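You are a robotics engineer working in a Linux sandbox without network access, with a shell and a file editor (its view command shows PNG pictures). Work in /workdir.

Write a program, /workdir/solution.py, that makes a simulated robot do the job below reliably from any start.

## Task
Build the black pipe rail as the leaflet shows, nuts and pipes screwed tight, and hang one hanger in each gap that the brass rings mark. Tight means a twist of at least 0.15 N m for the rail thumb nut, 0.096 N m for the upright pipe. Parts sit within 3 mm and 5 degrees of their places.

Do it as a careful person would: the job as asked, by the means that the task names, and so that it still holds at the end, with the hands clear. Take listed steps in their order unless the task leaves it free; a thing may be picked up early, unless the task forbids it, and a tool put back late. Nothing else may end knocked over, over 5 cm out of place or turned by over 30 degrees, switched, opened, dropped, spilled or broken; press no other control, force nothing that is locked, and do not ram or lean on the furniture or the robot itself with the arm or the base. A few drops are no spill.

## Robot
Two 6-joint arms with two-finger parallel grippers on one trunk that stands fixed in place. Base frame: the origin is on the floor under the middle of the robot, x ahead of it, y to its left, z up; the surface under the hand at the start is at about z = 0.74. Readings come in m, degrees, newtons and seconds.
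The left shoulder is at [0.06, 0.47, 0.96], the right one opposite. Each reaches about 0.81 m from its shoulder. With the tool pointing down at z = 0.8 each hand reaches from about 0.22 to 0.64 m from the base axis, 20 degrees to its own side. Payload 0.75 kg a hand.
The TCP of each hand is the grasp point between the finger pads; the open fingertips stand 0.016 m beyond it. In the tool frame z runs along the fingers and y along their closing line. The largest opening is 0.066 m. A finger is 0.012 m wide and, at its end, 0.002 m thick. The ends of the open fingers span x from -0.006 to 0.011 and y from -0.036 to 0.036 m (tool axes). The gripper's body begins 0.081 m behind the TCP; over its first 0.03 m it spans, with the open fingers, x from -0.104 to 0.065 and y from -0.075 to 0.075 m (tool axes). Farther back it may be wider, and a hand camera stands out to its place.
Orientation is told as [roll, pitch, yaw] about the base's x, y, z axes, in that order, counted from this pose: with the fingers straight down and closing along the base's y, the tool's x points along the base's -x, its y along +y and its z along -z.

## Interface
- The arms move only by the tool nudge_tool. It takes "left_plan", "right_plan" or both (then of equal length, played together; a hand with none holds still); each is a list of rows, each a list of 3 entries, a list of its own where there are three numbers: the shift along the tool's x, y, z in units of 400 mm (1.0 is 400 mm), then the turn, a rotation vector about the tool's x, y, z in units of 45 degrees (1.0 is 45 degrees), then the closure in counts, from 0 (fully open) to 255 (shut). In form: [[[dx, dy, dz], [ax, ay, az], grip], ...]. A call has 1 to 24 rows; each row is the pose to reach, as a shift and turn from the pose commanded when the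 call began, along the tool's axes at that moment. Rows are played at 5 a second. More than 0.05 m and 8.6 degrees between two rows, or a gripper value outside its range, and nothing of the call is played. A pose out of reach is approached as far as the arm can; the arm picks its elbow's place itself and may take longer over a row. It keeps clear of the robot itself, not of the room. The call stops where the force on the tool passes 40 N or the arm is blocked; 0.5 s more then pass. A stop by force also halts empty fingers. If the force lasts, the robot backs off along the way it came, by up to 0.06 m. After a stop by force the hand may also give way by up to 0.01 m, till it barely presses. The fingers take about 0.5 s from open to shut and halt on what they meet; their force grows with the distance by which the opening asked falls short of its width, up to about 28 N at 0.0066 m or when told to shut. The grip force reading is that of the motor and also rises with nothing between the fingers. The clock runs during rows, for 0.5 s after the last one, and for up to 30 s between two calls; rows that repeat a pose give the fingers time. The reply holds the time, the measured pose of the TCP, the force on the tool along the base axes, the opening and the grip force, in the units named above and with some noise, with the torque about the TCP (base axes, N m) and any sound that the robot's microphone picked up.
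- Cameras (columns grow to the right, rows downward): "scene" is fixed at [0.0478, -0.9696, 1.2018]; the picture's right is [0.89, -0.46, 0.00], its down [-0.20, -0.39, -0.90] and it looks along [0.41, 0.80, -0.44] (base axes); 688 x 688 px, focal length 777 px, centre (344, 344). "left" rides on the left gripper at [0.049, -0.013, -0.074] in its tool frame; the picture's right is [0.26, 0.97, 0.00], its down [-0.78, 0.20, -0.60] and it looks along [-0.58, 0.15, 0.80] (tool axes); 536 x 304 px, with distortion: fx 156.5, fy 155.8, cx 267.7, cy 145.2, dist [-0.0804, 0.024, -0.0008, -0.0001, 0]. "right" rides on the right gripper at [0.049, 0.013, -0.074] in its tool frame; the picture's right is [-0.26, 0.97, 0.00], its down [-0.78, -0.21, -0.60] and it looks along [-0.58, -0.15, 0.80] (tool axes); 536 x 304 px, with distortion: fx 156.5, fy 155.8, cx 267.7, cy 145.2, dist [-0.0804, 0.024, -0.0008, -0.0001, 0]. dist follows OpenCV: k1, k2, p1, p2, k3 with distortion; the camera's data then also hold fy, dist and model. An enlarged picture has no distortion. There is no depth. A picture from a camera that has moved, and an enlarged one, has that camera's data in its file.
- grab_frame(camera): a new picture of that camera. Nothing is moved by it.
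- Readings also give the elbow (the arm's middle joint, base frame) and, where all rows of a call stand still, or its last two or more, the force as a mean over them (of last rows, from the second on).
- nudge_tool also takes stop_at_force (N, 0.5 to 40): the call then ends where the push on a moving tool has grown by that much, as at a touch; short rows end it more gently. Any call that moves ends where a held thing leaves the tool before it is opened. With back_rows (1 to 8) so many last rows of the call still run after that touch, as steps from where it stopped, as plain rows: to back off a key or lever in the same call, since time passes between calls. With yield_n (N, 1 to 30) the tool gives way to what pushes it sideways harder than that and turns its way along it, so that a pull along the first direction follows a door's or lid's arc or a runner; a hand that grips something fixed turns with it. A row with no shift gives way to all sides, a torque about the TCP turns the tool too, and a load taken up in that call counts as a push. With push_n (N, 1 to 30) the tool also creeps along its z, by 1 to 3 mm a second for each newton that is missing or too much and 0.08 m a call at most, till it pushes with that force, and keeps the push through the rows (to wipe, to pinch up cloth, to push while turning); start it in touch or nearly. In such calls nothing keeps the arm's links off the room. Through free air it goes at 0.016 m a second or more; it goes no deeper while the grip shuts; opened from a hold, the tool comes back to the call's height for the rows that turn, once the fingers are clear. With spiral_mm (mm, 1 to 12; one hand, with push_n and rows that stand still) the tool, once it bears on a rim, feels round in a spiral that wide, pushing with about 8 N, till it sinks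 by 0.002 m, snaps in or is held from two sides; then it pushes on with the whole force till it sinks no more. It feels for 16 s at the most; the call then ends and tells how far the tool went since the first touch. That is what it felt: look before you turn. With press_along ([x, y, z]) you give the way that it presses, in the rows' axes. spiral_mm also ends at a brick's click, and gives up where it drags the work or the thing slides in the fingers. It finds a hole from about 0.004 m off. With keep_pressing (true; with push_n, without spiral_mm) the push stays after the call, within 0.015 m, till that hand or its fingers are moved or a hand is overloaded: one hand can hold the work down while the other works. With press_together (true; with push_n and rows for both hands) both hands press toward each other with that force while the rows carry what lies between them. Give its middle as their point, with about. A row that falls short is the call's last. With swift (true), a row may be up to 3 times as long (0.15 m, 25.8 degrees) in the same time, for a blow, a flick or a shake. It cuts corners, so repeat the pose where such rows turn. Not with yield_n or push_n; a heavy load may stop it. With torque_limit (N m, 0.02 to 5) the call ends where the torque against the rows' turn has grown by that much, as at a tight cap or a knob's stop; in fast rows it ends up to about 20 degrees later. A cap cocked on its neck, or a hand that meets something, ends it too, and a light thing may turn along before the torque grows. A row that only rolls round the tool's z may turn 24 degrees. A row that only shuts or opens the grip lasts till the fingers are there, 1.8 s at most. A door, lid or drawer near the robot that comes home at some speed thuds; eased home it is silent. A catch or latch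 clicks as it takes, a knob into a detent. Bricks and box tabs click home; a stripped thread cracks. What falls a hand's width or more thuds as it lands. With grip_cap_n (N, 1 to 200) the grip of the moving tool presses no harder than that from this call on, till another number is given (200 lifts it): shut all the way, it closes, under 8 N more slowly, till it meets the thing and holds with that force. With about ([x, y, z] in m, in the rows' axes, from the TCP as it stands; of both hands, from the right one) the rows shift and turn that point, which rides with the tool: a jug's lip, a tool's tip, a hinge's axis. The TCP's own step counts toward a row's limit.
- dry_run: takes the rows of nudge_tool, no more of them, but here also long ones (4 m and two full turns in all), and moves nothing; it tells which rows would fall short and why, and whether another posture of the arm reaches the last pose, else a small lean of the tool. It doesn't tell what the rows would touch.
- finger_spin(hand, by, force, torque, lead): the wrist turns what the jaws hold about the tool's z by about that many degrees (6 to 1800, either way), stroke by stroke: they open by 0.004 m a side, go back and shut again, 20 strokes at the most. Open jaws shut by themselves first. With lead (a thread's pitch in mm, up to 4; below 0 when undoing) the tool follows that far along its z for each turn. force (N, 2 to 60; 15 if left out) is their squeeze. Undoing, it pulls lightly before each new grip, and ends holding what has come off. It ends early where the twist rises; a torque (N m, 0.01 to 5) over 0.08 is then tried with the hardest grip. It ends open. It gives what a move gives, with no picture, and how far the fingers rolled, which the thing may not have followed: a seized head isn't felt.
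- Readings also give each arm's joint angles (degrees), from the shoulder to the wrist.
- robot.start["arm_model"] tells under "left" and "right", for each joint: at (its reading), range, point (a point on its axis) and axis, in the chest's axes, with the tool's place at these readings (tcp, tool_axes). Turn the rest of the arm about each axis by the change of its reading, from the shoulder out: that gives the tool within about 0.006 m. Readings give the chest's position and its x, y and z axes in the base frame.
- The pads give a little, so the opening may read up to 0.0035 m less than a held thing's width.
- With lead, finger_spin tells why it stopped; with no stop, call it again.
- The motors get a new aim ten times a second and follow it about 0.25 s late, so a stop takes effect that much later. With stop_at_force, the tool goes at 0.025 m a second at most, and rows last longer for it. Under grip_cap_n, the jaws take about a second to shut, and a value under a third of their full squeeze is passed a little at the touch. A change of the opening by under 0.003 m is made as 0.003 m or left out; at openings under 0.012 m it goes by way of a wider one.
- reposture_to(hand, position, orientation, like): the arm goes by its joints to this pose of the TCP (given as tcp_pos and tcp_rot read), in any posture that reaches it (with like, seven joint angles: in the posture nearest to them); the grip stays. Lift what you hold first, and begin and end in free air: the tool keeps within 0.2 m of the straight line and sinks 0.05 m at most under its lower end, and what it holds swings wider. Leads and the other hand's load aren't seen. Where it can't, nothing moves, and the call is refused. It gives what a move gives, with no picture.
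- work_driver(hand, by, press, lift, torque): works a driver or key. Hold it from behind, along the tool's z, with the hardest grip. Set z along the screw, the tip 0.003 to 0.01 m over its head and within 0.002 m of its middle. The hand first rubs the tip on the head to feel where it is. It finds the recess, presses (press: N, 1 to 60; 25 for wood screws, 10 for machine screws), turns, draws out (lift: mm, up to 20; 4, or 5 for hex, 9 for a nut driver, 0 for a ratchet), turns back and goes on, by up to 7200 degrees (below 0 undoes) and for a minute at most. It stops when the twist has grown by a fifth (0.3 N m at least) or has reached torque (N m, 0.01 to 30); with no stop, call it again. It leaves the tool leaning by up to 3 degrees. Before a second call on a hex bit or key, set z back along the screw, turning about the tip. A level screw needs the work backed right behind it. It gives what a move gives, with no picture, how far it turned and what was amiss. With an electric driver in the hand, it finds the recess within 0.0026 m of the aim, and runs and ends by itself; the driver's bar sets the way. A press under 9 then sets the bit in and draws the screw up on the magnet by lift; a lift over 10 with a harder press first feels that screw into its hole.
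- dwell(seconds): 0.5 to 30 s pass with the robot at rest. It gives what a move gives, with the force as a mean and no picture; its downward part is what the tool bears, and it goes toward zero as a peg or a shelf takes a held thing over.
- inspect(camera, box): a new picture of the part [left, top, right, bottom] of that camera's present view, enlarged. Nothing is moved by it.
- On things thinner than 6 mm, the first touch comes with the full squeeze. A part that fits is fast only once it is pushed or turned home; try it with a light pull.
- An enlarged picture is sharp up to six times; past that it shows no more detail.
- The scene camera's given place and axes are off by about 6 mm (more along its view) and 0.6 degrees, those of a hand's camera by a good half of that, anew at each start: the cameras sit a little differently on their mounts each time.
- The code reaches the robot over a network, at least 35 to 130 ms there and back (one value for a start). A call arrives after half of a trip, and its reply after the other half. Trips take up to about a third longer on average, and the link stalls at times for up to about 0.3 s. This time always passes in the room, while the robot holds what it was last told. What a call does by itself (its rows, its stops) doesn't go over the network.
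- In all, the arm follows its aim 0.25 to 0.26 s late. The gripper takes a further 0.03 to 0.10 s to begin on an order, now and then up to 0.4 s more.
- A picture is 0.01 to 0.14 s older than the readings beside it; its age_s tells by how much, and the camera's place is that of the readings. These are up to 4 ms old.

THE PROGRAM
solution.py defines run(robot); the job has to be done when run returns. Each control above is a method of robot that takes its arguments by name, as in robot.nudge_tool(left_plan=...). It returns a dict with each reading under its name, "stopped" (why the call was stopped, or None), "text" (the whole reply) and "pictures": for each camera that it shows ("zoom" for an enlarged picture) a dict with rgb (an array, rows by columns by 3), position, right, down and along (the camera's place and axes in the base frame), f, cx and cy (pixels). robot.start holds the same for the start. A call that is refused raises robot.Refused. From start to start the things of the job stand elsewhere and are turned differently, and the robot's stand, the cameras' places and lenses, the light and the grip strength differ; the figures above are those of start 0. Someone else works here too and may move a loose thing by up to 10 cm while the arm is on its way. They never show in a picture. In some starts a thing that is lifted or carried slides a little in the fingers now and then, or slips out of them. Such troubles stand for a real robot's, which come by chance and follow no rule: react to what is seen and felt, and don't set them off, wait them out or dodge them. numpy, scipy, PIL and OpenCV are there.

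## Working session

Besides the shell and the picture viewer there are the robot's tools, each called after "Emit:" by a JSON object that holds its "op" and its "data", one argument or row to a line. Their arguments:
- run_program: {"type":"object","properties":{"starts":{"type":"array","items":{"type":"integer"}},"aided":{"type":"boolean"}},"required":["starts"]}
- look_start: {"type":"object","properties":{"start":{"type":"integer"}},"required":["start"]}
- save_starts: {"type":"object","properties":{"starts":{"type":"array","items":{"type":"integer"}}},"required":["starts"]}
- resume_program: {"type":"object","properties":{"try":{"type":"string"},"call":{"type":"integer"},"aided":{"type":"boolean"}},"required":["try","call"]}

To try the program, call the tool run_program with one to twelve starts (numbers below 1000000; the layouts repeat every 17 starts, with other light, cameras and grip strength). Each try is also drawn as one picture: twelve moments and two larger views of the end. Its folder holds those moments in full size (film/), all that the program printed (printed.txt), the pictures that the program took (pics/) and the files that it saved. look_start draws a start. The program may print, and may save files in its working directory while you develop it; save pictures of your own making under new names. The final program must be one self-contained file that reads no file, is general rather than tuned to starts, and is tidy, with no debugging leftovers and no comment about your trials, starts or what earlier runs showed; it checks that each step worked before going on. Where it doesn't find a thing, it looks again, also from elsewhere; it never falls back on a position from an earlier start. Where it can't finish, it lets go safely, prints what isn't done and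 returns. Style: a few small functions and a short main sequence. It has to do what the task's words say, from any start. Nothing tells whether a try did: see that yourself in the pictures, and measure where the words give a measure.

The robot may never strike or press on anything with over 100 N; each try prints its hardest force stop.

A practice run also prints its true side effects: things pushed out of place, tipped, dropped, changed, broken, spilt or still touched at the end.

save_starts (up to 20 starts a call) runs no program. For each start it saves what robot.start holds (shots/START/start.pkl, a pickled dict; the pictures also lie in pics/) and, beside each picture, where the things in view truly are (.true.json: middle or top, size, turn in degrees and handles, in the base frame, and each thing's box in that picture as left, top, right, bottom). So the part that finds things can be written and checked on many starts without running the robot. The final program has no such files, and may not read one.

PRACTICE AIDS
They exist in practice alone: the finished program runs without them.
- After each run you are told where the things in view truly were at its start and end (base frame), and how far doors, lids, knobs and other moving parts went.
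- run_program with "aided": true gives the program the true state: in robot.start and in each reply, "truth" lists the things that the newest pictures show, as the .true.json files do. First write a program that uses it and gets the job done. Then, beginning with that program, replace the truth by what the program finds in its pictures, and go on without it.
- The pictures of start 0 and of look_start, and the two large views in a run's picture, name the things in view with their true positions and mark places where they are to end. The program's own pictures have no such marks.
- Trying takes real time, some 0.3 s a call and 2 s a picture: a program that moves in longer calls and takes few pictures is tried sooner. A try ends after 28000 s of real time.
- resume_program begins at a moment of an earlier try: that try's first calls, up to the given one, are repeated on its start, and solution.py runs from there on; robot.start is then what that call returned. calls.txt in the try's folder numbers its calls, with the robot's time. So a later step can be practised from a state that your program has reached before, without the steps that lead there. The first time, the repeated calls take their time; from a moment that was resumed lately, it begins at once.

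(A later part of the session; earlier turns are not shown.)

```bash
cd /workdir; wc -l dev/*.py; cat solution.py; cat dev/geo.py dev/parts.py
```

```text
   233 dev/arm.py
    21 dev/cal0.py
    43 dev/cal1.py
    11 dev/cal2.py
    23 dev/cal3.py
    31 dev/cal4.py
    16 dev/d1.py
    33 dev/d2.py
    17 dev/data.py
    39 dev/dbg.py
    75 dev/drag.py
    52 dev/exp.py
    13 dev/find.py
    10 dev/fs.py
   265 dev/geo.py
    12 dev/j1.py
     7 dev/j2.py
    12 dev/j3.py
    32 dev/kin.py
    29 dev/lay.py
   191 dev/left.py
    57 dev/parts.py
    11 dev/pic.py
     5 dev/r1.py
    34 dev/rec.py
   262 dev/see.py
   212 dev/see_old.py
     7 dev/showlog.py
    16 dev/t1.py
    22 dev/t10.py
    30 dev/t11.py
    10 dev/t12.py
    13 dev/t13.py
     7 dev/t14.py
    16 dev/t15.py
    26 dev/t16.py
     6 dev/t17.py
    10 dev/t18.py
     6 dev/t19.py
    13 dev/t2.py
    28 dev/t20.py
    13 dev/t21.py
    16 dev/t22.py
    16 dev/t23.py
     7 dev/t24.py
    16 dev/t25.py
    17 dev/t26.py
    23 dev/t27.py
     7 dev/t28.py
     9 dev/t29.py
    13 dev/t3.py
     6 dev/t30.py
    12 dev/t31.py
     8 dev/t32.py
    14 dev/t33.py
    21 dev/t4.py
    15 dev/t5.py
    23 dev/t6.py
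    12 dev/t7.py
    13 dev/t8.py
     9 dev/t9.py
   300 dev/task.py
    12 dev/v1.py
    13 dev/v2.py
    12 dev/v3.py
    21 dev/v4.py
     7 dev/v5.py
    14 dev/v6.py
    32 dev/v7.py
    18 dev/v8.py
     5 dev/v9.py
    12 dev/views.py
    57 dev/vis0.py
  2729 total
import sys; sys.path.insert(0,'/workdir/dev')
from exp import wrap, say
from rec import keep, restore, rebuilt
from left import *
@wrap
def run(robot):
    job=restore(robot,'030_start119','cal'); job.right.note(robot.start); job.left.note(robot.start)
    fit_rail(job); straighten_rail(job); keep(job,'rail')
    for x in GAPS:
        hang(job,x); keep(job,'h%d'%(x*1e3))
    straighten_rail(job)
    a=job.right; hold = job.base @ pose(-0.119) @ RAIL_PLACE @ pinch(21, 0, -3); a.grip(.05); a.travel(above(hold,30),1); a.arrive(hold); a.grip(0)
    for k in range(5): a.step(job.base[:3,1]*.002)
    print(R(hold,a.tool)); a.grip(OPEN); a.move(above(a.tool,50))
    straighten_rail(job); keep(job,'end')
import cv2
import numpy as np
from numpy.linalg import inv, norm
from scipy.spatial import ConvexHull
from scipy.spatial.transform import Rotation

MM = 0.001
DEG = np.pi / 180


# ---------------------------------------------------------------- poses

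def pose(x=0.0, y=0.0, z=0.0, roll=0.0, pitch=0.0, yaw=0.0):
    """A 4 x 4 pose from metres and degrees about the fixed x, y and z axes."""
    T = np.eye(4)
    T[:3, :3] = Rotation.from_euler("xyz", [roll, pitch, yaw], degrees=True).as_matrix()
    T[:3, 3] = x, y, z
    return T


def from_vector(v):
    """A pose from a shift and a rotation vector."""
    T = np.eye(4)
    T[:3, :3] = cv2.Rodrigues(np.array(v[3:], float))[0]
    T[:3, 3] = v[:3]
    return T


def to_vector(T):
    return np.r_[T[:3, 3], Rotation.from_matrix(T[:3, :3]).as_rotvec()]


def apply(T, points):
    return np.asarray(points) @ T[:3, :3].T + T[:3, 3]


def unit(v):
    return v / (norm(v, axis=-1, keepdims=True) + 1e-12)


def yaw_of(T):
    return np.arctan2(T[1, 0], T[0, 0]) / DEG


def level(T):
    return pose(*T[:3, 3], yaw=yaw_of(T))


def above(T, mm):
    return pose(z=mm * MM) @ T


DOWN = pose(pitch=180)


# ---------------------------------------------------------------- shapes

class Shape:
    """Edges, rods whose outline depends on the eye, and convex solids that hide things.

    An edge is a point, its tangent and, if it shows only against the background, the normals of its two faces."""

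    def __init__(self, edges=(), rods=(), solids=()):
        self.edges = np.reshape(edges, (-1, 4, 3))
        self.rods = list(rods)
        self.solids = list(solids)

    def __add__(self, other):
        return Shape(np.r_[self.edges, other.edges], self.rods + other.rods, self.solids + other.solids)

    def at(self, T):
        edges = self.edges @ T[:3, :3].T + np.outer([1, 0, 0, 0], T[:3, 3])
        return Shape(edges, [(apply(T, axis), r) for axis, r in self.rods], [planes @ inv(T) for planes in self.solids])

    def outline(self, eye):
        """All edge points and tangents for an eye, hidden ones included."""
        edges = [self.edges[((eye - self.edges[:, :1]) * self.edges[:, 2:]).sum(2).prod(1) <= 0, :2]]
        for axis, r in self.rods:
            along = unit(axis[-1] - axis[0])
            out = eye - axis[0] - (eye - axis[0]) @ along * along
            c = min(r / norm(out), 1.0)
            for side in (1, -1):
                rim = r * (c * unit(out) + side * np.sqrt(1 - c * c) * np.cross(along, unit(out)))
                edges.append(np.stack([axis + rim, np.broadcast_to(along, axis.shape)], 1))
        edges = np.concatenate(edges)
        return edges[:, 0], edges[:, 1]

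    def points(self):
        """Points all over the shape."""
        return self.outline(np.array([1.0, 1.0, 9.0]))[0]

    def distance(self, points):
        """How near the nearest of the points comes to the solids."""
        return min((points @ planes[:, :3].T + planes[:, 3]).max(1).min() for planes in self.solids)

    def hides(self, points, eye):
        """Which of the points lie behind one of the solids."""
        hidden = np.zeros(len(points), bool)
        rays = unit(eye - points)
        for planes in self.solids:
            depth = points @ planes[:, :3].T + planes[:, 3] + 0.1 * MM
            slope = rays @ planes[:, :3].T + 1e-12
            enter = np.where(slope < 0, -depth / slope, 0).max(1)
            leave = np.where(slope > 0, -depth / slope, np.inf).min(1)
            hidden |= np.minimum(leave, norm(eye - points, axis=1)) > np.maximum(enter, 0)
        return hidden


def solid(corners):
    return Shape(solids=[np.unique(ConvexHull(np.array(corners) * MM).equations.round(9), axis=0)])


def line(*corners, step=3, face=0):
    """Straight edges through the corners; like all shapes, given in mm. They may run round a face that looks up (1) or down (-1)."""
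    edges = []
    for a, b in zip(np.array(corners[:-1], float), np.array(corners[1:], float)):
        n = max(round(norm(b - a) / step), 1)
        normals = (0, 0, face), np.cross(b - a, (0, 0, face))
        edges += [(MM * (a + (b - a) * (k + 0.5) / n), unit(b - a), *normals) for k in range(n)]
    return Shape(edges)


def circle(r, z, x=0, y=0, n=48):
    a = np.arange(n) * 2 * np.pi / n
    c, s = np.cos(a), np.sin(a)
    return Shape(np.stack([MM * np.c_[x + r * c, y + r * s, z + 0 * c], np.c_[-s, c, 0 * c], *np.zeros((2, n, 3))], 1))


def rod(r, z0, z1, x=0, y=0, n=10):
    """An upright cylinder without its rims."""
    axis = MM * np.c_[np.full(n, x), np.full(n, y), z0 + (z1 - z0) * (np.arange(n) + 0.5) / n]
    return Shape(rods=[(axis, r * MM)]) + solid([p for z in (z0, z1) for p in circle(r, z, x, y, 24).edges[:, 0] / MM])


def plank(length, width, thickness, step):
    """A board with its top at z = 0 and the edges of that top."""
    top = [(length / 2 * i, width / 2 * j, 0) for i, j in ((1, 1), (-1, 1), (-1, -1), (1, -1), (1, 1))]
    return line(*top, step=step, face=1) + solid(top + [(x, y, -thickness) for x, y, _ in top])


def strip(right, left, thickness):
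    """A flat strip about z = 0 between two chains of corners."""
    edges = [line(*[(x, y, face * thickness / 2) for x, y in chain[::face]], face=face)
             for chain in (right, left[::-1]) for face in (1, -1)]
    return join(edges + [solid([(x, y, z * thickness / 2) for x, y in right[k:k + 2] + left[k:k + 2] for z in (1, -1)])
                         for k in range(len(right) - 1)])


def join(shapes):
    return sum(shapes, Shape())


# ---------------------------------------------------------------- pictures

class Picture:
    """An undistorted picture, the camera's pose, and what stands in its way (in the camera's frame)."""

    def __init__(self, shot, camera, screen=Shape()):
        self.rgb, self.camera, self.screen = shot["rgb"], camera, screen
        self.f, self.centre = shot["f"], np.array([shot["cx"], shot["cy"]]) - 0.5
        r, g, b = cv2.split(cv2.GaussianBlur(self.rgb.astype(np.float32), (0, 0), 0.8))
        grey = 0.3 * r + 0.59 * g + 0.11 * b
        colour = cv2.merge([grey, 1.5 * (r - g), 0.75 * ((r + g) / 2 - b)])
        scale = 8 * (cv2.dilate(grey, np.ones((9, 9))) + 30)[..., None]
        gx, gy = cv2.Sobel(colour, -1, 1, 0) / scale, cv2.Sobel(colour, -1, 0, 1) / scale
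        self.tensor = cv2.merge([(gx * gx).sum(2), (gx * gy).sum(2), (gy * gy).sum(2)])

    def pixels(self, points):
        local = (points - self.camera[:3, 3]) @ self.camera[:3, :3]
        return self.centre + self.f * local[..., :2] / np.maximum(local[..., 2:], 1e-4)

    def normals(self, points, tangents):
        t = unit(self.pixels(points + 0.1 * MM * tangents) - self.pixels(points))
        return np.stack([t[..., 1], -t[..., 0]], -1)

    def shows(self, points):
        uv = self.pixels(points)
        seen = ((uv > 2) & (uv < np.array(self.rgb.shape[1::-1]) - 3)).all(1)
        seen[seen] = ~self.screen.hides(apply(inv(self.camera), points[seen]), np.zeros(3))
        return seen

    def edges(self, shape, T):
        """The shape's edge points and tangents, in its own frame, that show with the shape at T."""
        eye = apply(inv(T), self.camera[:3, 3])
        points, tangents = shape.outline(eye)
        seen = self.shows(apply(T, points))
        seen[seen] = ~shape.hides(points[seen], eye)
        return points[seen], tangents[seen]

    def contrast(self, uv, n):
        """How strong an edge with the normal n is at the pixels uv."""
        xx, xy, yy = np.moveaxis(cv2.remap(self.tensor, uv.astype(np.float32), None, cv2.INTER_LINEAR), -1, 0)
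        across = xx * n[..., 0] ** 2 + 2 * xy * n[..., 0] * n[..., 1] + yy * n[..., 1] ** 2
        return np.sqrt(np.maximum(across - 3 * (xx + yy - across), 0))

    def nearest_edges(self, uv, n, reach):
        """The offset along n of the best edge near each pixel, and its weight."""
        d = np.arange(-reach - 1, reach + 1.1, 0.5)
        s = self.contrast(uv[:, None] + d[:, None] * n[:, None], n[:, None])
        before, here, after = s[:, :-2], s[:, 1:-1], s[:, 2:]
        weight = ((here > before) & (here >= after)) * edge_worth(here)
        best = np.arange(len(uv)), (weight * np.exp(-(d[1:-1] / reach) ** 2)).argmax(1)
        bend = np.minimum(before[best] - 2 * here[best] + after[best], -1e-9)
        return d[1:-1][best[1]] + np.clip(0.25 * (before[best] - after[best]) / bend, -0.5, 0.5), weight[best]


def edge_worth(contrast):
    return contrast ** 2 / (contrast ** 2 + 0.03 ** 2)


def match(picture, shape, T, reach):
    """Pairs the shape's edge points with edges of the picture: points, pixels, normals and weights."""
    points, tangents = picture.edges(shape, T)
    if not len(points):
        return points, np.zeros((0, 2)), np.zeros((0, 2)), np.zeros(0)
    uv, n = picture.pixels(apply(T, points)), picture.normals(apply(T, points), tangents @ T[:3, :3].T)
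    offset, weight = picture.nearest_edges(uv, n, reach)
    return points, uv + offset[:, None] * n, n, weight


def adjust(misses, weights, x, spread, reach):
    """Robust least squares of the pixel misses(x), with x held near zero by its spread. Gives x and its covariance."""
    for _ in range(3):
        r = misses(x)
        J = np.array([(misses(x + 1e-3 * step) - r) / 1e-3 for step in np.diag(spread)]).T
        w = 0.5 * weights / (1 + (3 * r / reach) ** 2) ** 2
        information = J.T @ (J * w[:, None]) + np.eye(len(x))
        x = x - spread * np.linalg.solve(information, J.T @ (w * r) + x / spread)
    return x, inv(information) * np.outer(spread, spread)


def refine(pictures, shape, guess, spread, reaches=(6, 4, 3, 2, 2)):
    """The pose near the guess at which the shape's edges lie on those of the pictures, and the share that do."""
    x, spread = np.zeros(6), np.array(spread) * np.repeat([MM, DEG], 3)
    for reach in reaches:
        pairs = [match(picture, shape, guess @ from_vector(x), reach) for picture in pictures]
        weights = np.concatenate([pair[3] for pair in pairs])

        def misses(x):
            T = guess @ from_vector(x)
            return np.concatenate([((picture.pixels(apply(T, points)) - uv) * n).sum(1)
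                                   for picture, (points, uv, n, _) in zip(pictures, pairs)])
        x, _ = adjust(misses, weights, x, spread, reach)
    return guess @ from_vector(x), (weights * (abs(misses(x)) < 1.2)).sum() / max(len(weights), 20)


def scores(picture, shape, T, shifts):
    """How well the shape fits the picture at T plus each of the shifts."""
    points, tangents = picture.edges(shape, T)
    if len(points) < 10:
        return np.zeros(len(shifts))
    points, tangents = apply(T, points), tangents @ T[:3, :3].T
    n = picture.normals(points, tangents)
    return np.concatenate([edge_worth(picture.contrast(picture.pixels(points + some[:, None]), n)).sum(1)
                           for some in np.array_split(shifts, len(shifts) // 4000 + 1)])


def search(pictures, shape, guess, span, turns=(0,), step=None):
    """The best pose on a grid of shifts within span (mm along the guess's axes) and of turns about its z."""
    step = step or max(1.5 * norm(p.camera[:3, 3] - guess[:3, 3]) / p.f / MM for p in pictures)
    grid = np.meshgrid(*[np.arange(-(s // step), s // step + 1) * step * MM for s in span])
    shifts = np.stack(grid, -1).reshape(-1, 3) @ guess[:3, :3].T
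    table = np.array([sum(scores(p, shape, guess @ pose(yaw=turn), shifts) for p in pictures) for turn in turns])
    turn, shift = np.unravel_index(table.argmax(), table.shape)
    return pose(*shifts[shift]) @ guess @ pose(yaw=turns[turn])
from geo import *

# ---------------------------------------------------------------- the parts, each with its origin under its middle

TABLE = 0.74
TRAY = 0.744
BOARD = 0.021
SEAT = 0.0012
POST = 0.125
STUD = 0.028


def finger(side, gap):
    """One finger in the tool frame: the edges near its tip and its bulk."""
    def out(points):
        return [(x, side * (y + gap / 2 / MM), z) for x, y, z in points]
    blade = [(9.2, -0.3, 17), (-2.3, -0.3, 17), (9.2, 3, 17), (-2.3, 3, 17), (20, 4, -36), (20, 26, -36),
             (-29, 6, -58), (-29, 34, -58)]
    root = [(x, y, z) for x, z in ((20, -36), (29, -48), (29, -58), (24, -80), (-29, -80), (-29, -58)) for y in (6, 35)]
    edges = line(*out([(8.2, 0, 16), (-1.6, 0, 16), (-14.3, 3.4, -20)]), step=2) + line(*out([(8.2, 2.3, 16), (15.6, 17.5, -20)]))
    return edges, solid(out(blade)) + solid(out(root))


def fingers(gap):
    return finger(1, gap)[1] + finger(-1, gap)[1]


def stud(x, y):
    return rod(3, 0, 20, x, y, n=8) + circle(2, 22.2, x, y, n=12)


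PLANK = plank(339.4, 139.4, 20, step=6)
BASE = PLANK + join(stud(x, y) for x in (-125, 125) for y in (-28, 28))
FLANGE = (circle(38, 0) + circle(38, 5) + rod(38, 0, 5, n=2) + rod(13.9, 5, 17, n=4) + circle(13.9, 17, n=32)
          + circle(10.15, 17, n=32) + circle(3.55, 5, 0, 28, n=20) + circle(3.55, 5, 0, -28, n=20))
NUT = circle(11.6, 21) + circle(3.3, 21, n=24) + rod(11.6, 10, 21, n=5) + circle(11.6, 10, n=32) + rod(7.9, 0, 10, n=4)
COLLAR = circle(12.85, 20) + circle(9.2, 20) + rod(12.85, 0, 20) + circle(12.85, 0, n=32)
PIPE = rod(8.4, 1.5, 148, n=30) + circle(6.9, 150, n=32) + circle(8.4, 1.5, n=20)
BRACE = (plank(295.7, 44, 10, step=5) + circle(9.6, 0, 125) + circle(9.6, 0, -125)).at(pose(z=10 * MM))
PALM = solid([(x, y, z) for x in (-104, 65) for y in (-75, 75) for z in (-81, -300)])
CAMERA = solid([(x, y, z) for x in (25, 75) for y in (-38, 38) for z in (-62, -100)])


def band(r, z0, z1, x=0):
    return rod(r, z0, z1, x, n=(z1 - z0 + 1) // 2) + circle(r, z0, x, n=24) + circle(r, z1, x, n=24)


RINGS = join(band(10.3, z - 1, z + 1) for z in range(-64, 65, 32))
TUBE = rod(8.4, -98, 98, n=50) + RINGS + join(band(13, z, z + 6) for z in (-104, 98)) + rod(11.4, -117, -104) + rod(11.4, 104, 117)
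RAIL = TUBE.at(pose(z=28 * MM, pitch=90)) + band(13.8, 0, 14, 125) + band(13.8, 0, 14, -125)

ARC = np.linspace(-38, 180, 11) * DEG
BOW = strip([(-5, 49), (-69, 21), (-75, 14), (-75, 0), (75, 0), (75, 14), (69, 21), (5, 49)],
            [(0, 41), (-66, 14), (-68, 12), (-68, 6), (68, 6), (68, 12), (66, 14), (0, 41)], 5)
HOOK = strip([(5, 49), (3, 59.5), *zip(18 * np.cos(ARC), 87 + 18 * np.sin(ARC))],
             [(-5, 49), (-3, 63), *zip(12.5 * np.cos(ARC), 87 + 12.5 * np.sin(ARC))], 5)
HANGER = (BOW + HOOK).at(pose(roll=90))
```

```bash
cd /workdir; cat dev/arm.py
```

```text
from parts import *

# ---------------------------------------------------------------- an arm

OPEN = 0.066
JOINTS = [0, 1, 3, 4, 5, 6]
PLAY = np.array([0.2, 0.72, 0.3, 0.13, 0.17, 0.28])    # degrees that a joint's aim leads it by, for its friction
SAG = np.array([0, 0.19, 0.16, 0, 0, 0])               # degrees a joint gives for each N m of the arm's weight
ERROR_SPREAD = np.r_[[3, 1, 1, 4, 3, 4], [4 * MM] * 3, [0.35 * DEG] * 3]


class Trouble(Exception):
    """A step did not work."""


def camera_pose(shot):
    T = pose(*shot["position"])
    T[:3, :3] = Rotation.from_matrix(np.array([shot["right"], shot["down"], shot["along"]]).T).as_matrix()
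    return T


class Arm:
    """An arm with its camera. Poses are true ones: the joints' and the camera mount's errors are taken out."""

    def __init__(self, robot, side):
        self.robot, self.side = robot, side
        model, chest = robot.start["arm_model"][side], np.array(robot.start["chest position"])
        self.axes = unit(np.array(model["axis"])[JOINTS])
        self.pivots = np.array(model["point"])[JOINTS] + chest
        self.limits = np.array(model["range"])[JOINTS]
        self.rest = np.array(model["at"])[JOINTS]
        self.rest_tool = pose(*(model["tcp"] + chest))
        self.rest_tool[:3, :3] = Rotation.from_matrix(np.array(model["tool_axes"]).T).as_matrix()
        self.lens = robot.start["pictures"][side]
        self.mount = inv(self.rest_tool) @ camera_pose(self.lens)
        self.mount[:3, 3] = 0.0486, np.copysign(0.0129, self.mount[1, 3]), -0.074
        self.lens_offset = self.lens["position"] - (self.rest_tool @ self.mount)[:3, 3]
        self.errors = np.zeros(12)
        self.angles, self.slack, self.closure, self.still = self.rest.copy(), np.zeros(6), 0, True
        self.note(robot.start)

    # kinematics

    def chain(self, angles):
        """The tool's pose, and the joints' axes and pivots."""
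        T, axes, pivots = np.eye(4), [], []
        for axis, pivot, turn in zip(self.axes, self.pivots, (angles - self.rest) * DEG):
            axes.append(T[:3, :3] @ axis)
            pivots.append(apply(T, pivot))
            joint = from_vector(np.r_[0, 0, 0, axis * turn])
            joint[:3, 3] = pivot - joint[:3, :3] @ pivot
            T = T @ joint
        return T @ self.rest_tool, np.array(axes), np.array(pivots)

    def solve(self, goal, angles):
        """The joint angles near the given ones that bring the tool to the goal, or None."""
        for _ in range(40):
            T, axes, pivots = self.chain(angles)
            miss = np.r_[goal[:3, 3] - T[:3, 3], to_vector(goal @ inv(T))[3:]]
            if abs(miss).max() < 1e-6:
                return angles
            step = np.linalg.lstsq(np.c_[np.cross(axes, T[:3, 3] - pivots), axes].T, miss, rcond=None)[0] / DEG
            angles = (angles + step * min(1, 25 / abs(step).max()) + 180) % 360 - 180
            angles[2] = max(angles[2], 5)
        return None

    def angles_for(self, goal, near=None):
        """The readings at which the tool truly is at the goal, or None."""
        if near is None:
            near = np.array([self.heading(apply(goal, (0, 0, -0.2))) * self.axes[0, 2], 30, 80, 0, 60, 0])
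            near[5] = yaw_of(inv(self.chain(near)[0]) @ goal) * np.sign(self.axes[5] @ self.rest_tool[:3, 2])
        angles = self.solve(goal, near + self.errors[:6])
        if angles is not None and angles[4] < 0:
            angles = self.solve(goal, angles * (1, 1, 1, 1, -1, 1) + (0, 0, 0, 180, 0, 180) + 0.01)
        if angles is not None and (abs(angles - self.errors[:6] - self.limits.mean(1)) < np.ptp(self.limits, axis=1) / 2 - 2).all():
            return angles - self.errors[:6]
        return None

    def sag(self, angles):
        T, axes, pivots = self.chain(angles)
        weights = [((pivots[1] + pivots[2]) / 2, 7.8), ((pivots[2] + pivots[4]) / 2, 8.8), (apply(T, [0, 0, -0.12]), 7.8)]
        moments = [sum(np.cross(p - pivots[j], [0, 0, -w]) @ axes[j] for p, w in weights[j - 1:]) for j in (1, 2)]
        return SAG * np.r_[0, moments, 0, 0, 0]

    @property
    def tool(self):
        return self.chain(self.angles + self.errors[:6])[0]

    def camera(self, angles, errors):
        return self.chain(angles + errors[:6])[0] @ from_vector(errors[6:]) @ self.mount

    # readings

    def note(self, reply):
        self.reply, self.gap = reply, reply[self.side + "_finger_gap"]
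        self.force, self.twist = np.array(reply[self.side + "_force"]), reply[self.side + "_moment"][2]
        read = pose(*reply[self.side + "_tcp_pos"], *reply[self.side + "_tcp_rot"]) @ DOWN
        self.note_pose(read, np.array(reply[self.side + "_joint angles"])[JOINTS])

    def note_pose(self, read, rough):
        fine = self.solve(read, rough)
        angles = rough if fine is None or abs(fine - rough).max() > 1 else fine
        self.slack = np.clip(self.slack - (angles - self.angles), -PLAY, PLAY)
        self.angles = angles

    def settle(self):
        if not self.still:
            self.note(self.robot.dwell(seconds=0.5))
            self.still = True

    def look(self, points=None, margin=10 * MM, load=Shape()):
        """A picture of these points and a margin round them, or of the whole view; load is what the hand holds."""
        self.settle()
        box = [0, 0, *self.lens["rgb"].shape[1::-1]]
        if points is not None:
            local = apply(inv(self.camera(self.angles, self.errors)), np.reshape(points, (-1, 3)))
            local[:, 2] = np.maximum(local[:, 2], 0.4 * norm(local, axis=1))
            uv = cv2.projectPoints(local, np.zeros(3), np.zeros(3), np.diag([1.0, 1, 1]), np.array(self.lens["dist"]))[0]
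            uv = uv[:, 0] * self.lens["f"] + [self.lens["cx"], self.lens["cy"]]
            half = np.maximum(np.ptp(uv, axis=0) / 2 + margin * self.lens["f"] / local[:, 2].min(), 26)
            half = np.minimum(half, np.array(box[2:]) / 2)
            middle = np.clip((uv.min(0) + uv.max(0)) / 2, half, box[2:] - half)
            box = [int(v) for v in np.r_[middle - half, middle + half]]
        shot = self.robot.inspect(camera=self.side, box=box)["pictures"]["zoom"]
        self.note_pose(pose(*-self.lens_offset) @ camera_pose(shot) @ inv(self.mount), self.angles)
        screen = (fingers(self.gap) + load).at(inv(from_vector(self.errors[6:]) @ self.mount))
        picture = Picture(shot, self.camera(self.angles, self.errors), screen)
        picture.angles = self.angles
        return picture

    # motion

    def play(self, aims, **options):
        """Sends rows: the joints' aims, without the sag."""
        start = self.angles + self.slack
        origin = inv(self.chain(start - self.sag(start))[0])
        steps = [to_vector(origin @ self.chain(aim - self.sag(aim))[0]) for aim in aims]
        rows = [[list(step[:3] / 0.4), list(step[3:] / DEG / 45), self.closure] for step in steps]
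        reply = self.robot.nudge_tool(**{self.side + "_plan": rows}, **options)
        self.slack, self.still = aims[-1] - self.angles, False
        self.note(reply)
        return reply["stopped"]

    def follow(self, path, **options):
        """Moves through the joint angles of the path; each joint's aim leads it by its play."""
        for first in range(0, len(path), 24):
            aims, here, slack = [], self.angles, self.slack
            for angles in path[first:first + 24]:
                slack = np.clip(slack + 2 * PLAY * (angles - here) / 0.15, -PLAY, PLAY)
                aims.append(angles + slack)
                here = angles
            stopped = self.play(aims, **options)
            if stopped:
                return stopped
        return None

    def path_to(self, goal, step=30 * MM):
        """Joint angles along the straight line to the goal."""
        start, end, path = self.tool[:3, 3], self.angles_for(goal), []
        if end is None:
            raise Trouble(f"the {self.side} hand does not reach {goal[:3, 3].round(3)}")
        turns = [self.chain(self.angles + (end - self.angles) * k / 8)[0] for k in range(9)]
        turn = 8 * max(norm(to_vector(inv(a) @ b)[3:]) for a, b in zip(turns, turns[1:])) / DEG
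        n = int(max(norm(goal[:3, 3] - start) / step, turn / min(6.5, step / MM / 2))) + 1
        for share in np.arange(1, n + 1) / n:
            rough = self.angles + (end - self.angles) * share
            T = self.chain(rough + self.errors[:6])[0]
            T[:3, 3] = start + (goal[:3, 3] - start) * share
            angles = self.angles_for(T, rough)
            path.append(rough if angles is None else angles)
        return path

    def move(self, goal, step=30 * MM, **options):
        return self.follow(self.path_to(goal, step), **options)

    def drawn_in(self, T):
        """The pose, moved toward the shoulder as far as is needed to reach it."""
        wrist = apply(T, [0, 0, -0.2]) - self.pivots[1]
        over = max(norm(wrist[:2]) - np.sqrt(0.595 ** 2 - wrist[2] ** 2), 0)
        return pose(*-over * unit(wrist[:2])) @ T

    def travel(self, goal, height):
        """Goes up to that height, across, and down to the goal."""
        for T in (self.tool, goal):
            if T[2, 3] < height - 5 * MM:
                self.move(self.drawn_in(pose(z=height - T[2, 3]) @ T))
        self.move(goal)

    def heading(self, point):
        return np.arctan2(*(point[:2] - self.pivots[0, :2])[::-1]) / DEG

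    def miss(self, goal):
        """How far the tool is off the goal: across and up in mm, and turned in degrees."""
        shift = (goal[:3, 3] - self.tool[:3, 3]) / MM
        return np.array([norm(shift[:2]), abs(shift[2]), norm(to_vector(inv(self.tool) @ goal)[3:]) / DEG])

    def arrive(self, goal, within=(0.7, 1.0, 0.8), back=(0, 0, 1)):
        """Comes to the goal from behind, briskly and with every joint moving, again and again until it is that near."""
        end = self.angles_for(goal)
        away = self.angles_for(pose(*18 * MM * np.array(back)) @ goal, end) - end
        away += np.copysign(0.9, away)
        self.move(self.chain(end + away + self.errors[:6])[0])
        aim = end - np.copysign(PLAY, away)
        for k in range(12):
            self.play([aim + away] * 3 + [aim + away / 2, aim])
            if (self.miss(goal) < within).all():
                return
            aim = self.angles + self.slack + (end - self.angles) * max(1 / (k + 1), 0.4)

    def step(self, shift, rows=1, **options):
        """Goes on by a short way, with no allowance for play."""
        change = self.angles_for(pose(*shift) @ self.tool, self.angles) - self.angles
        return self.play([self.angles + self.slack + change * (k + 1) / rows for k in range(rows)], **options)

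    def trace(self, goals):
        """Steps through the poses, each time making up for the last miss. Tells whether it kept to them."""
        for k, goal in enumerate(goals):
            angles = self.angles_for(goal, self.angles)
            if angles is None or self.play([angles + self.slack]) or k > 2 and self.miss(goal)[:2].max() > 6:
                return False
            print(' %.1f,%.1f'%tuple(self.miss(goal)[:2]),end='')
        return True

    def roll(self, turn, pace=22, **options):
        """Turns the last joint alone."""
        n = int(abs(turn) / pace) + 1
        return self.play([self.angles + self.slack + np.r_[0, 0, 0, 0, 0, turn * (k + 1) / n] for k in range(n)], **options)

    def grip(self, gap, **options):
        """Opens or shuts the fingers to this gap."""
        self.closure = int(np.clip(255 * (1 - gap / 0.0648), 0, 255))
        self.play([self.angles + self.slack] * 2, **options)
        return self.gap
```

```bash
cd /workdir; cat dev/see.py
```

```text
from collections import namedtuple
from arm import *

# ---------------------------------------------------------------- finding things

def SEEN(arm,*a): getattr(arm.robot,'seen',lambda *a:0)(*a)
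CELL = 2 * MM
AREA = np.stack(np.meshgrid(np.arange(0.16, 0.70, CELL), np.arange(-0.70, 0.50, CELL), indexing="ij"), -1)


def top_view(picture, z):
    """What the picture shows on the level z of the work area, as multiples of the table's colour; NaN where unseen."""
    points = np.dstack([AREA, np.full(AREA.shape[:2], z)])
    colours = cv2.remap(picture.rgb, picture.pixels(points).astype(np.float32), None, cv2.INTER_LINEAR) + 4.0
    seen = picture.shows(points.reshape(-1, 3)).reshape(AREA.shape[:2])
    green = (colours[..., 1] - colours[..., 0])[seen]
    table = np.median(colours[seen][green >= np.percentile(green, 85)], axis=0)
    return np.where(seen[..., None], colours / table, np.nan)


def warmth(colours):
    return (colours[..., 0] - colours[..., 2]) / (colours[..., 0] + colours[..., 2])


def oak(colours):
    return np.clip((warmth(colours) - 0.21) / 0.05, -1, 1)


def brass(colours):
    return np.maximum(warmth(colours) - 0.25, 0) / 0.15


def black(colours):
    return np.clip((0.6 - colours.max(-1)) / 0.15, -1, 1)


def bare(colours):
    return (colours[..., 0] < 1.07 * colours[..., 1]) & (colours[..., 1] > 0.45)


Look = namedtuple("Look", "shape cue floor heights size yaws turns")
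ANY_WAY = range(-90, 90, 5)
LOOKS = {"base": Look(PLANK, oak, TABLE + BOARD, [0], (0.34, 0.14), ANY_WAY, [0]),
         "brace": Look(BRACE, oak, TRAY + 0.014, [0.01], (0.296, 0.044), ANY_WAY, [-2, 0, 2]),
         "flange": Look(FLANGE, black, TRAY, [0.005], (0.066, 0.066), [0], ANY_WAY),
         "pipe": Look(PIPE, black, TRAY, [0.035, 0.09, 0.145], (0.014, 0.014), [0], [0]),
         "collar": Look(COLLAR, brass, TRAY, [0.013], (0.02, 0.02), [0], [0]),
         "nut": Look(NUT, brass, TRAY, [0.013], (0.02, 0.02), [0], [0]),
         "rail": Look(RAIL, black, TRAY, [0.028], (0.27, 0.018), ANY_WAY, [-2, 0, 2])}


def beyond_box(points, length, width):
    return np.maximum(abs(points[..., 0]) - length / 2, abs(points[..., 1]) - width / 2)


def cells_in(T):
    """The cells of the work area in the frame T."""
    return (AREA - T[:2, 3]) @ T[:2, :2]


def box_sums(values, length, width, yaw):
    """For each cell, the sum of the values under a box round it, in square metres."""
    n = int(np.hypot(length, width) / 2 / CELL)
    near = np.dstack(np.mgrid[-n:n + 1, -n:n + 1]) * CELL @ pose(yaw=yaw)[:2, :2]
    box = np.clip(0.5 - beyond_box(near, length, width) / CELL, 0, 1)
    return cv2.filter2D(values, -1, box * length * width / box.sum(), borderType=cv2.BORDER_REPLICATE)


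def standout(values, length, width, yaw, rim=0.024):
    """For each cell, by how much the values under a box exceed those round the box."""
    inner, outer = (box_sums(values, length + more, width + more, yaw) for more in (0, rim))
    return inner / (length * width) - (outer - inner) / (rim * (length + width + rim))


def spots(picture, look, where=True):
    """Yields the rough poses at which a part's colour stands out, the surest first."""
    levels = [np.nan_to_num(look.cue(top_view(picture, look.floor + height))) for height in look.heights]
    table = np.array([np.min([standout(level, *look.size, yaw) for level in levels], axis=0) for yaw in look.yaws]) * where
    while table.max() > 0.6:
        k, i, j = np.unravel_index(table.argmax(), table.shape)
        T = pose(*AREA[i, j], look.floor, yaw=look.yaws[k])
        yield T
        table[:, beyond_box(cells_in(T), *look.size) < look.size[1] / 2] = 0


def spot_base(picture):
    """The base as one picture shows it, or None."""
    for T in spots(picture, LOOKS["base"]):
        T, share = refine([picture], PLANK, T, (15, 15, 15, 3, 3, 3), (12, 8, 6, 4, 3, 2))
        if share > 0.75:
            return T
    return None


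def bare_table(pictures):
    return np.any([bare(top_view(picture, TABLE + 3 * MM)) for picture in pictures], axis=0)


def tabletop(pictures):
    """The cells within the table's outline."""
    green = cv2.morphologyEx(bare_table(pictures).astype(np.uint8), cv2.MORPH_OPEN, np.ones((7, 7)))
    return cv2.fillConvexPoly(green, cv2.convexHull(cv2.findNonZero(green)), 1) > 0


def clutter(pictures, base):
    """1 for each cell where no picture shows the bare table or the base."""
    free = bare_table(pictures) | (beyond_box(cells_in(base), 0.352, 0.152) < 0)
    edge = np.argmax(free[:, abs(AREA[0, :, 1] + 0.15) < 0.15].mean(1) > 0.5)
    free[:edge + 2] = AREA[:edge + 2, :, 0] > max(AREA[edge, 0, 0] - 0.04, 0.2)
    return cv2.morphologyEx(1.0 - free, cv2.MORPH_OPEN, np.ones((5, 5)))


def hand_pose(x, y, z, yaw=0.0, tilt=0.0, roll=0.0):
    """The fingers point down, tilted away from the camera's side; at yaw 0 they close along y."""
    return pose(x, y, z, roll, -tilt, yaw) @ DOWN


def views_over(arm, base, aside, lean, count=8):
    """Poses within reach, turned in all sorts of ways, with the camera above the base or that far toward the shoulder."""
    random, views = np.random.default_rng(0), []
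    for _ in range(4000):
        leaning = len(views) * 2.4 + random.normal() * 10 * aside
        T = hand_pose(0, 0, 0, random.uniform(-180, 180), lean * np.cos(leaning) - 10, 1.1 * lean * np.sin(leaning))
        eye = apply(base, [random.uniform(-0.12, 0.12), 0, random.uniform(0.25, 0.31)])
        eye[:2] += random.uniform(0.5, 1) * aside * unit(arm.pivots[0, :2] - eye[:2])
        T[:3, 3] = eye - (T @ arm.mount)[:3, 3]
        ends = apply(inv(T @ arm.mount) @ base, [(0.15, 0, 0), (-0.15, 0, 0)])
        in_view = (abs(ends[:, 0]) < 1.2 * ends[:, 2]) & (abs(ends[:, 1] / ends[:, 2] + 0.45) < 0.4)
        angles = arm.angles_for(T) if in_view.any() and T[0, 3] < 0.54 and T[2, 3] > 0.94 + aside / 8 else None
        if angles is not None and angles[2] > 25 and abs(angles[3]) < 60:
            views.append((angles[5], T))
        if len(views) == count:
            break
    return [T for _, T in sorted(views, key=lambda view: view[0])]


def facing(point, eye):
    """A pose at the point whose z looks at the eye."""
    T = pose(*point)
    T[:3, :3] = Rotation.align_vectors([eye - point], [(0, 0, 1)])[0].as_matrix()
    return T


def sight_ends(arm, work, base):
    """Close pictures of the work's ends, each with the work's pose as the camera has it."""
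    whole = arm.look()
    if work is BASE:
        T = spot_base(whole)
    else:
        T = fit([whole], work, base, 50, range(-8, 9, 2), (8, 8, 15, 5, 5, 3), facing(apply(base, (0, 0, 0.04)), whole.camera[:3, 3]))[0]
    points = np.zeros((0, 3)) if T is None else whole.edges(work, T)[0]
    ends = [points[end * points[:, 0] > 0.07] for end in (1, -1)]
    pictures = [arm.look(apply(T, end), 15 * MM) for end in ends if len(end) > 20]
    if not pictures:
        return []
    T, share = refine(pictures, work, T, (8, 8, 8, 3, 3, 2), (10, 6, 4, 3, 2))
    SEEN(arm,pictures[0],work,T,share)
    return [(picture, inv(picture.camera) @ T) for picture in pictures if share > 0.58]


def sight_fingers(arm):
    """A picture of the open fingers, their edges, and the tool's pose as the camera has it."""
    tips = join(finger(side, arm.gap)[0] for side in (1, -1))
    picture = arm.look(apply(arm.tool, [(0, 0.04, 0.02), (0, -0.04, 0.02), (0, 0, -0.02)]))
    picture.screen = Shape()
    T, share = refine([picture], tips, search([picture], tips, arm.tool, (12, 12, 12), step=0.8), (2, 2, 2, 0.3, 0.3, 0.3))
    SEEN(arm,picture,tips,T,share)
    arm.errors[6:9] += to_vector(inv(T) @ arm.tool)[:3]
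    return picture, tips, inv(picture.camera) @ T


def fit_errors(arm, tips, sightings, work, base):
    """Sets the arm's errors so that all pictures agree. Gives the base's pose."""
    pictures = [tips[0]] + [picture for picture, _ in sightings]
    shapes = [tips[1]] + [work] * len(sightings)
    poses = [tips[0].camera @ tips[2]] + [picture.camera @ T for picture, T in sightings]
    poses[1:] = [T @ pose(yaw=180 * (T[:2, 0] @ base[:2, 0] < 0)) for T in poses[1:]]

    def place(x):
        for picture in pictures:
            picture.camera = arm.camera(picture.angles, x[:12])
        return [arm.chain(tips[0].angles + x[:6])[0]] + [base @ pose(*x[12:15], yaw=x[15])] * len(sightings)

    x = np.zeros(16)
    for reaches in ((300, 30, 8), (6,), (4,), (3,)):
        pairs = [match(*triple, reaches[-1]) for triple in zip(pictures, shapes, poses)]
        weights = np.concatenate([pair[3] for pair in pairs])

        def misses(x):
            return np.concatenate([((picture.pixels(apply(T, points)) - uv) * n).sum(1)
                                   for picture, T, (points, uv, n, _) in zip(pictures, place(x), pairs)])
        for reach in reaches:
            x, cov = adjust(misses, weights, x, np.r_[ERROR_SPREAD, 0.03, 0.03, 1 * MM, 3], reach)
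        poses = place(x)
    arm.errors = x[:12]
    e=x[:12].copy(); e[6:]*=np.repeat([1e3,1/DEG],3); print('cal',len(sightings),np.percentile(abs(misses(x))[weights>.5],[50,75,90]).round(2),e.round(2),(x[12:]*[1e3,1e3,1e3,1]).round(1))
    return poses[1]


def calibrate(arm, work, base, aside=0.0, lean=25):
    """Looks at the work from many sides to learn the arm's errors. Gives the base's pose as this arm has it."""
    sightings, tips = [], None
    for view in views_over(arm, base, aside, lean):
        arm.travel(view, 0.94 + aside / 4)
        tips = tips or sight_fingers(arm)
        sightings += sight_ends(arm, work, base)
    if len(sightings) < 7:
        raise Trouble("the base is not seen well")
    return fit_errors(arm, tips, sightings, work, pose(*base[:2, 3], TABLE + BOARD, yaw=yaw_of(base)))


SURVEY = [(0.36, -0.08, 15), (0.36, -0.28, 15), (0.52, -0.24, -30), (0.44, -0.48, -30), (0.36, -0.40, 15),
          (0.24, -0.52, 105), (0.36, -0.52, 105), (0.48, -0.52, 105), (0.40, -0.12, 105)]


def fit(pictures, shape, guess, span, turns=(0,), spread=(5, 5, 5, 3, 3, 4), pivot=None):
    """The shape's pose within span mm of the guess and the share of its edges found. Span, turns and spread go by the pivot's axes."""
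    inner = np.eye(4) if pivot is None else inv(pivot) @ guess
    T = search(pictures, shape.at(inner), guess @ inv(inner), (span, span, 0), turns)
    T, share = refine(pictures, shape.at(inner), T, spread, (10, 6, 4, 3, 2, 2))
    return T @ inner, share


def sight(arm, shape, guess, span=12, details=None, load=Shape(), **options):
    """Takes a close picture of the shape, or one of each set of points in details, and fits it there."""
    pictures = [arm.look(apply(guess, points), (span + 3) * MM, load) for points in details or [shape.points()]]
    T, share = fit(pictures, shape, guess, span, **options)
    for k,p in enumerate(pictures): SEEN(arm,p,shape,T,share,k+1-len(pictures))
    return T, share


def survey(arm, base):
    """Looks at all that the arm can reach. Gives the pictures and the loose parts, each as its name and pose."""
    pictures, things = [], []
    posts = np.minimum(*[norm(cells_in(base) - (x, 0), axis=-1) for x in (POST, -POST)])
    for x, y, yaw in SURVEY:
        arm.travel(hand_pose(x, y, 1.02, yaw, -15), 1.02)
        pictures.append(arm.look())
        near = (norm(AREA - pictures[-1].camera[:2, 3], axis=-1) < 0.25) & (AREA[..., 0] > 0.2) & (AREA[..., 1] < 0) & (posts > 0.046)
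        for name, look in list(LOOKS.items())[1:-1]:
            for guess in spots(pictures[-1], look, near):
                aboard = beyond_box(apply(inv(base), guess[:3, 3]), 0.34, 0.14) < 0
                known = any(norm(T[:2, 3] - guess[:2, 3]) < 0.018 for _, T in things)
                if known or aboard and look.cue is not brass:
                    continue
                guess[2, 3] = base[2, 3] if aboard else guess[2, 3]
                T, share = sight(arm, look.shape, guess, turns=look.turns)
                if share > 0.62 and abs(T[2, 3] - guess[2, 3]) < (0.005 if name == "pipe" else 0.012):
                    things.append((name, T))
    print('survey',' '.join('%s(%d,%d)'%(n[0],*T[:2,3]*1e3) for n,T in sorted(things,key=lambda t:t[0])))
    return pictures, things


def find_base(arm, guess):
    """Looks for the base from above, first where it was. Of its two like poses, gives the one nearer to the guess."""
    for x, y, yaw in [(*guess[:2, 3], (yaw_of(guess) + 145) % 180 - 40), (0.38, -0.14, 0), (0.42, -0.16, 105), (0.4, -0.3, 105)]:
        arm.travel(arm.drawn_in(hand_pose(x, y, 1.02, yaw, -5)), 1.02)
        T = spot_base(arm.look())
        if T is not None:
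            T = pose(*T[:2, 3], guess[2, 3], yaw=yaw_of(T) + 180 * (T[:2, 0] @ guess[:2, 0] < 0))
            return level(refine([arm.look(apply(T, PLANK.points()))], BASE, T, (8, 8, 0.5, 0.05, 0.05, 3), (12, 8, 6, 4, 3, 2))[0])
    raise Trouble("the base is not to be seen")
```

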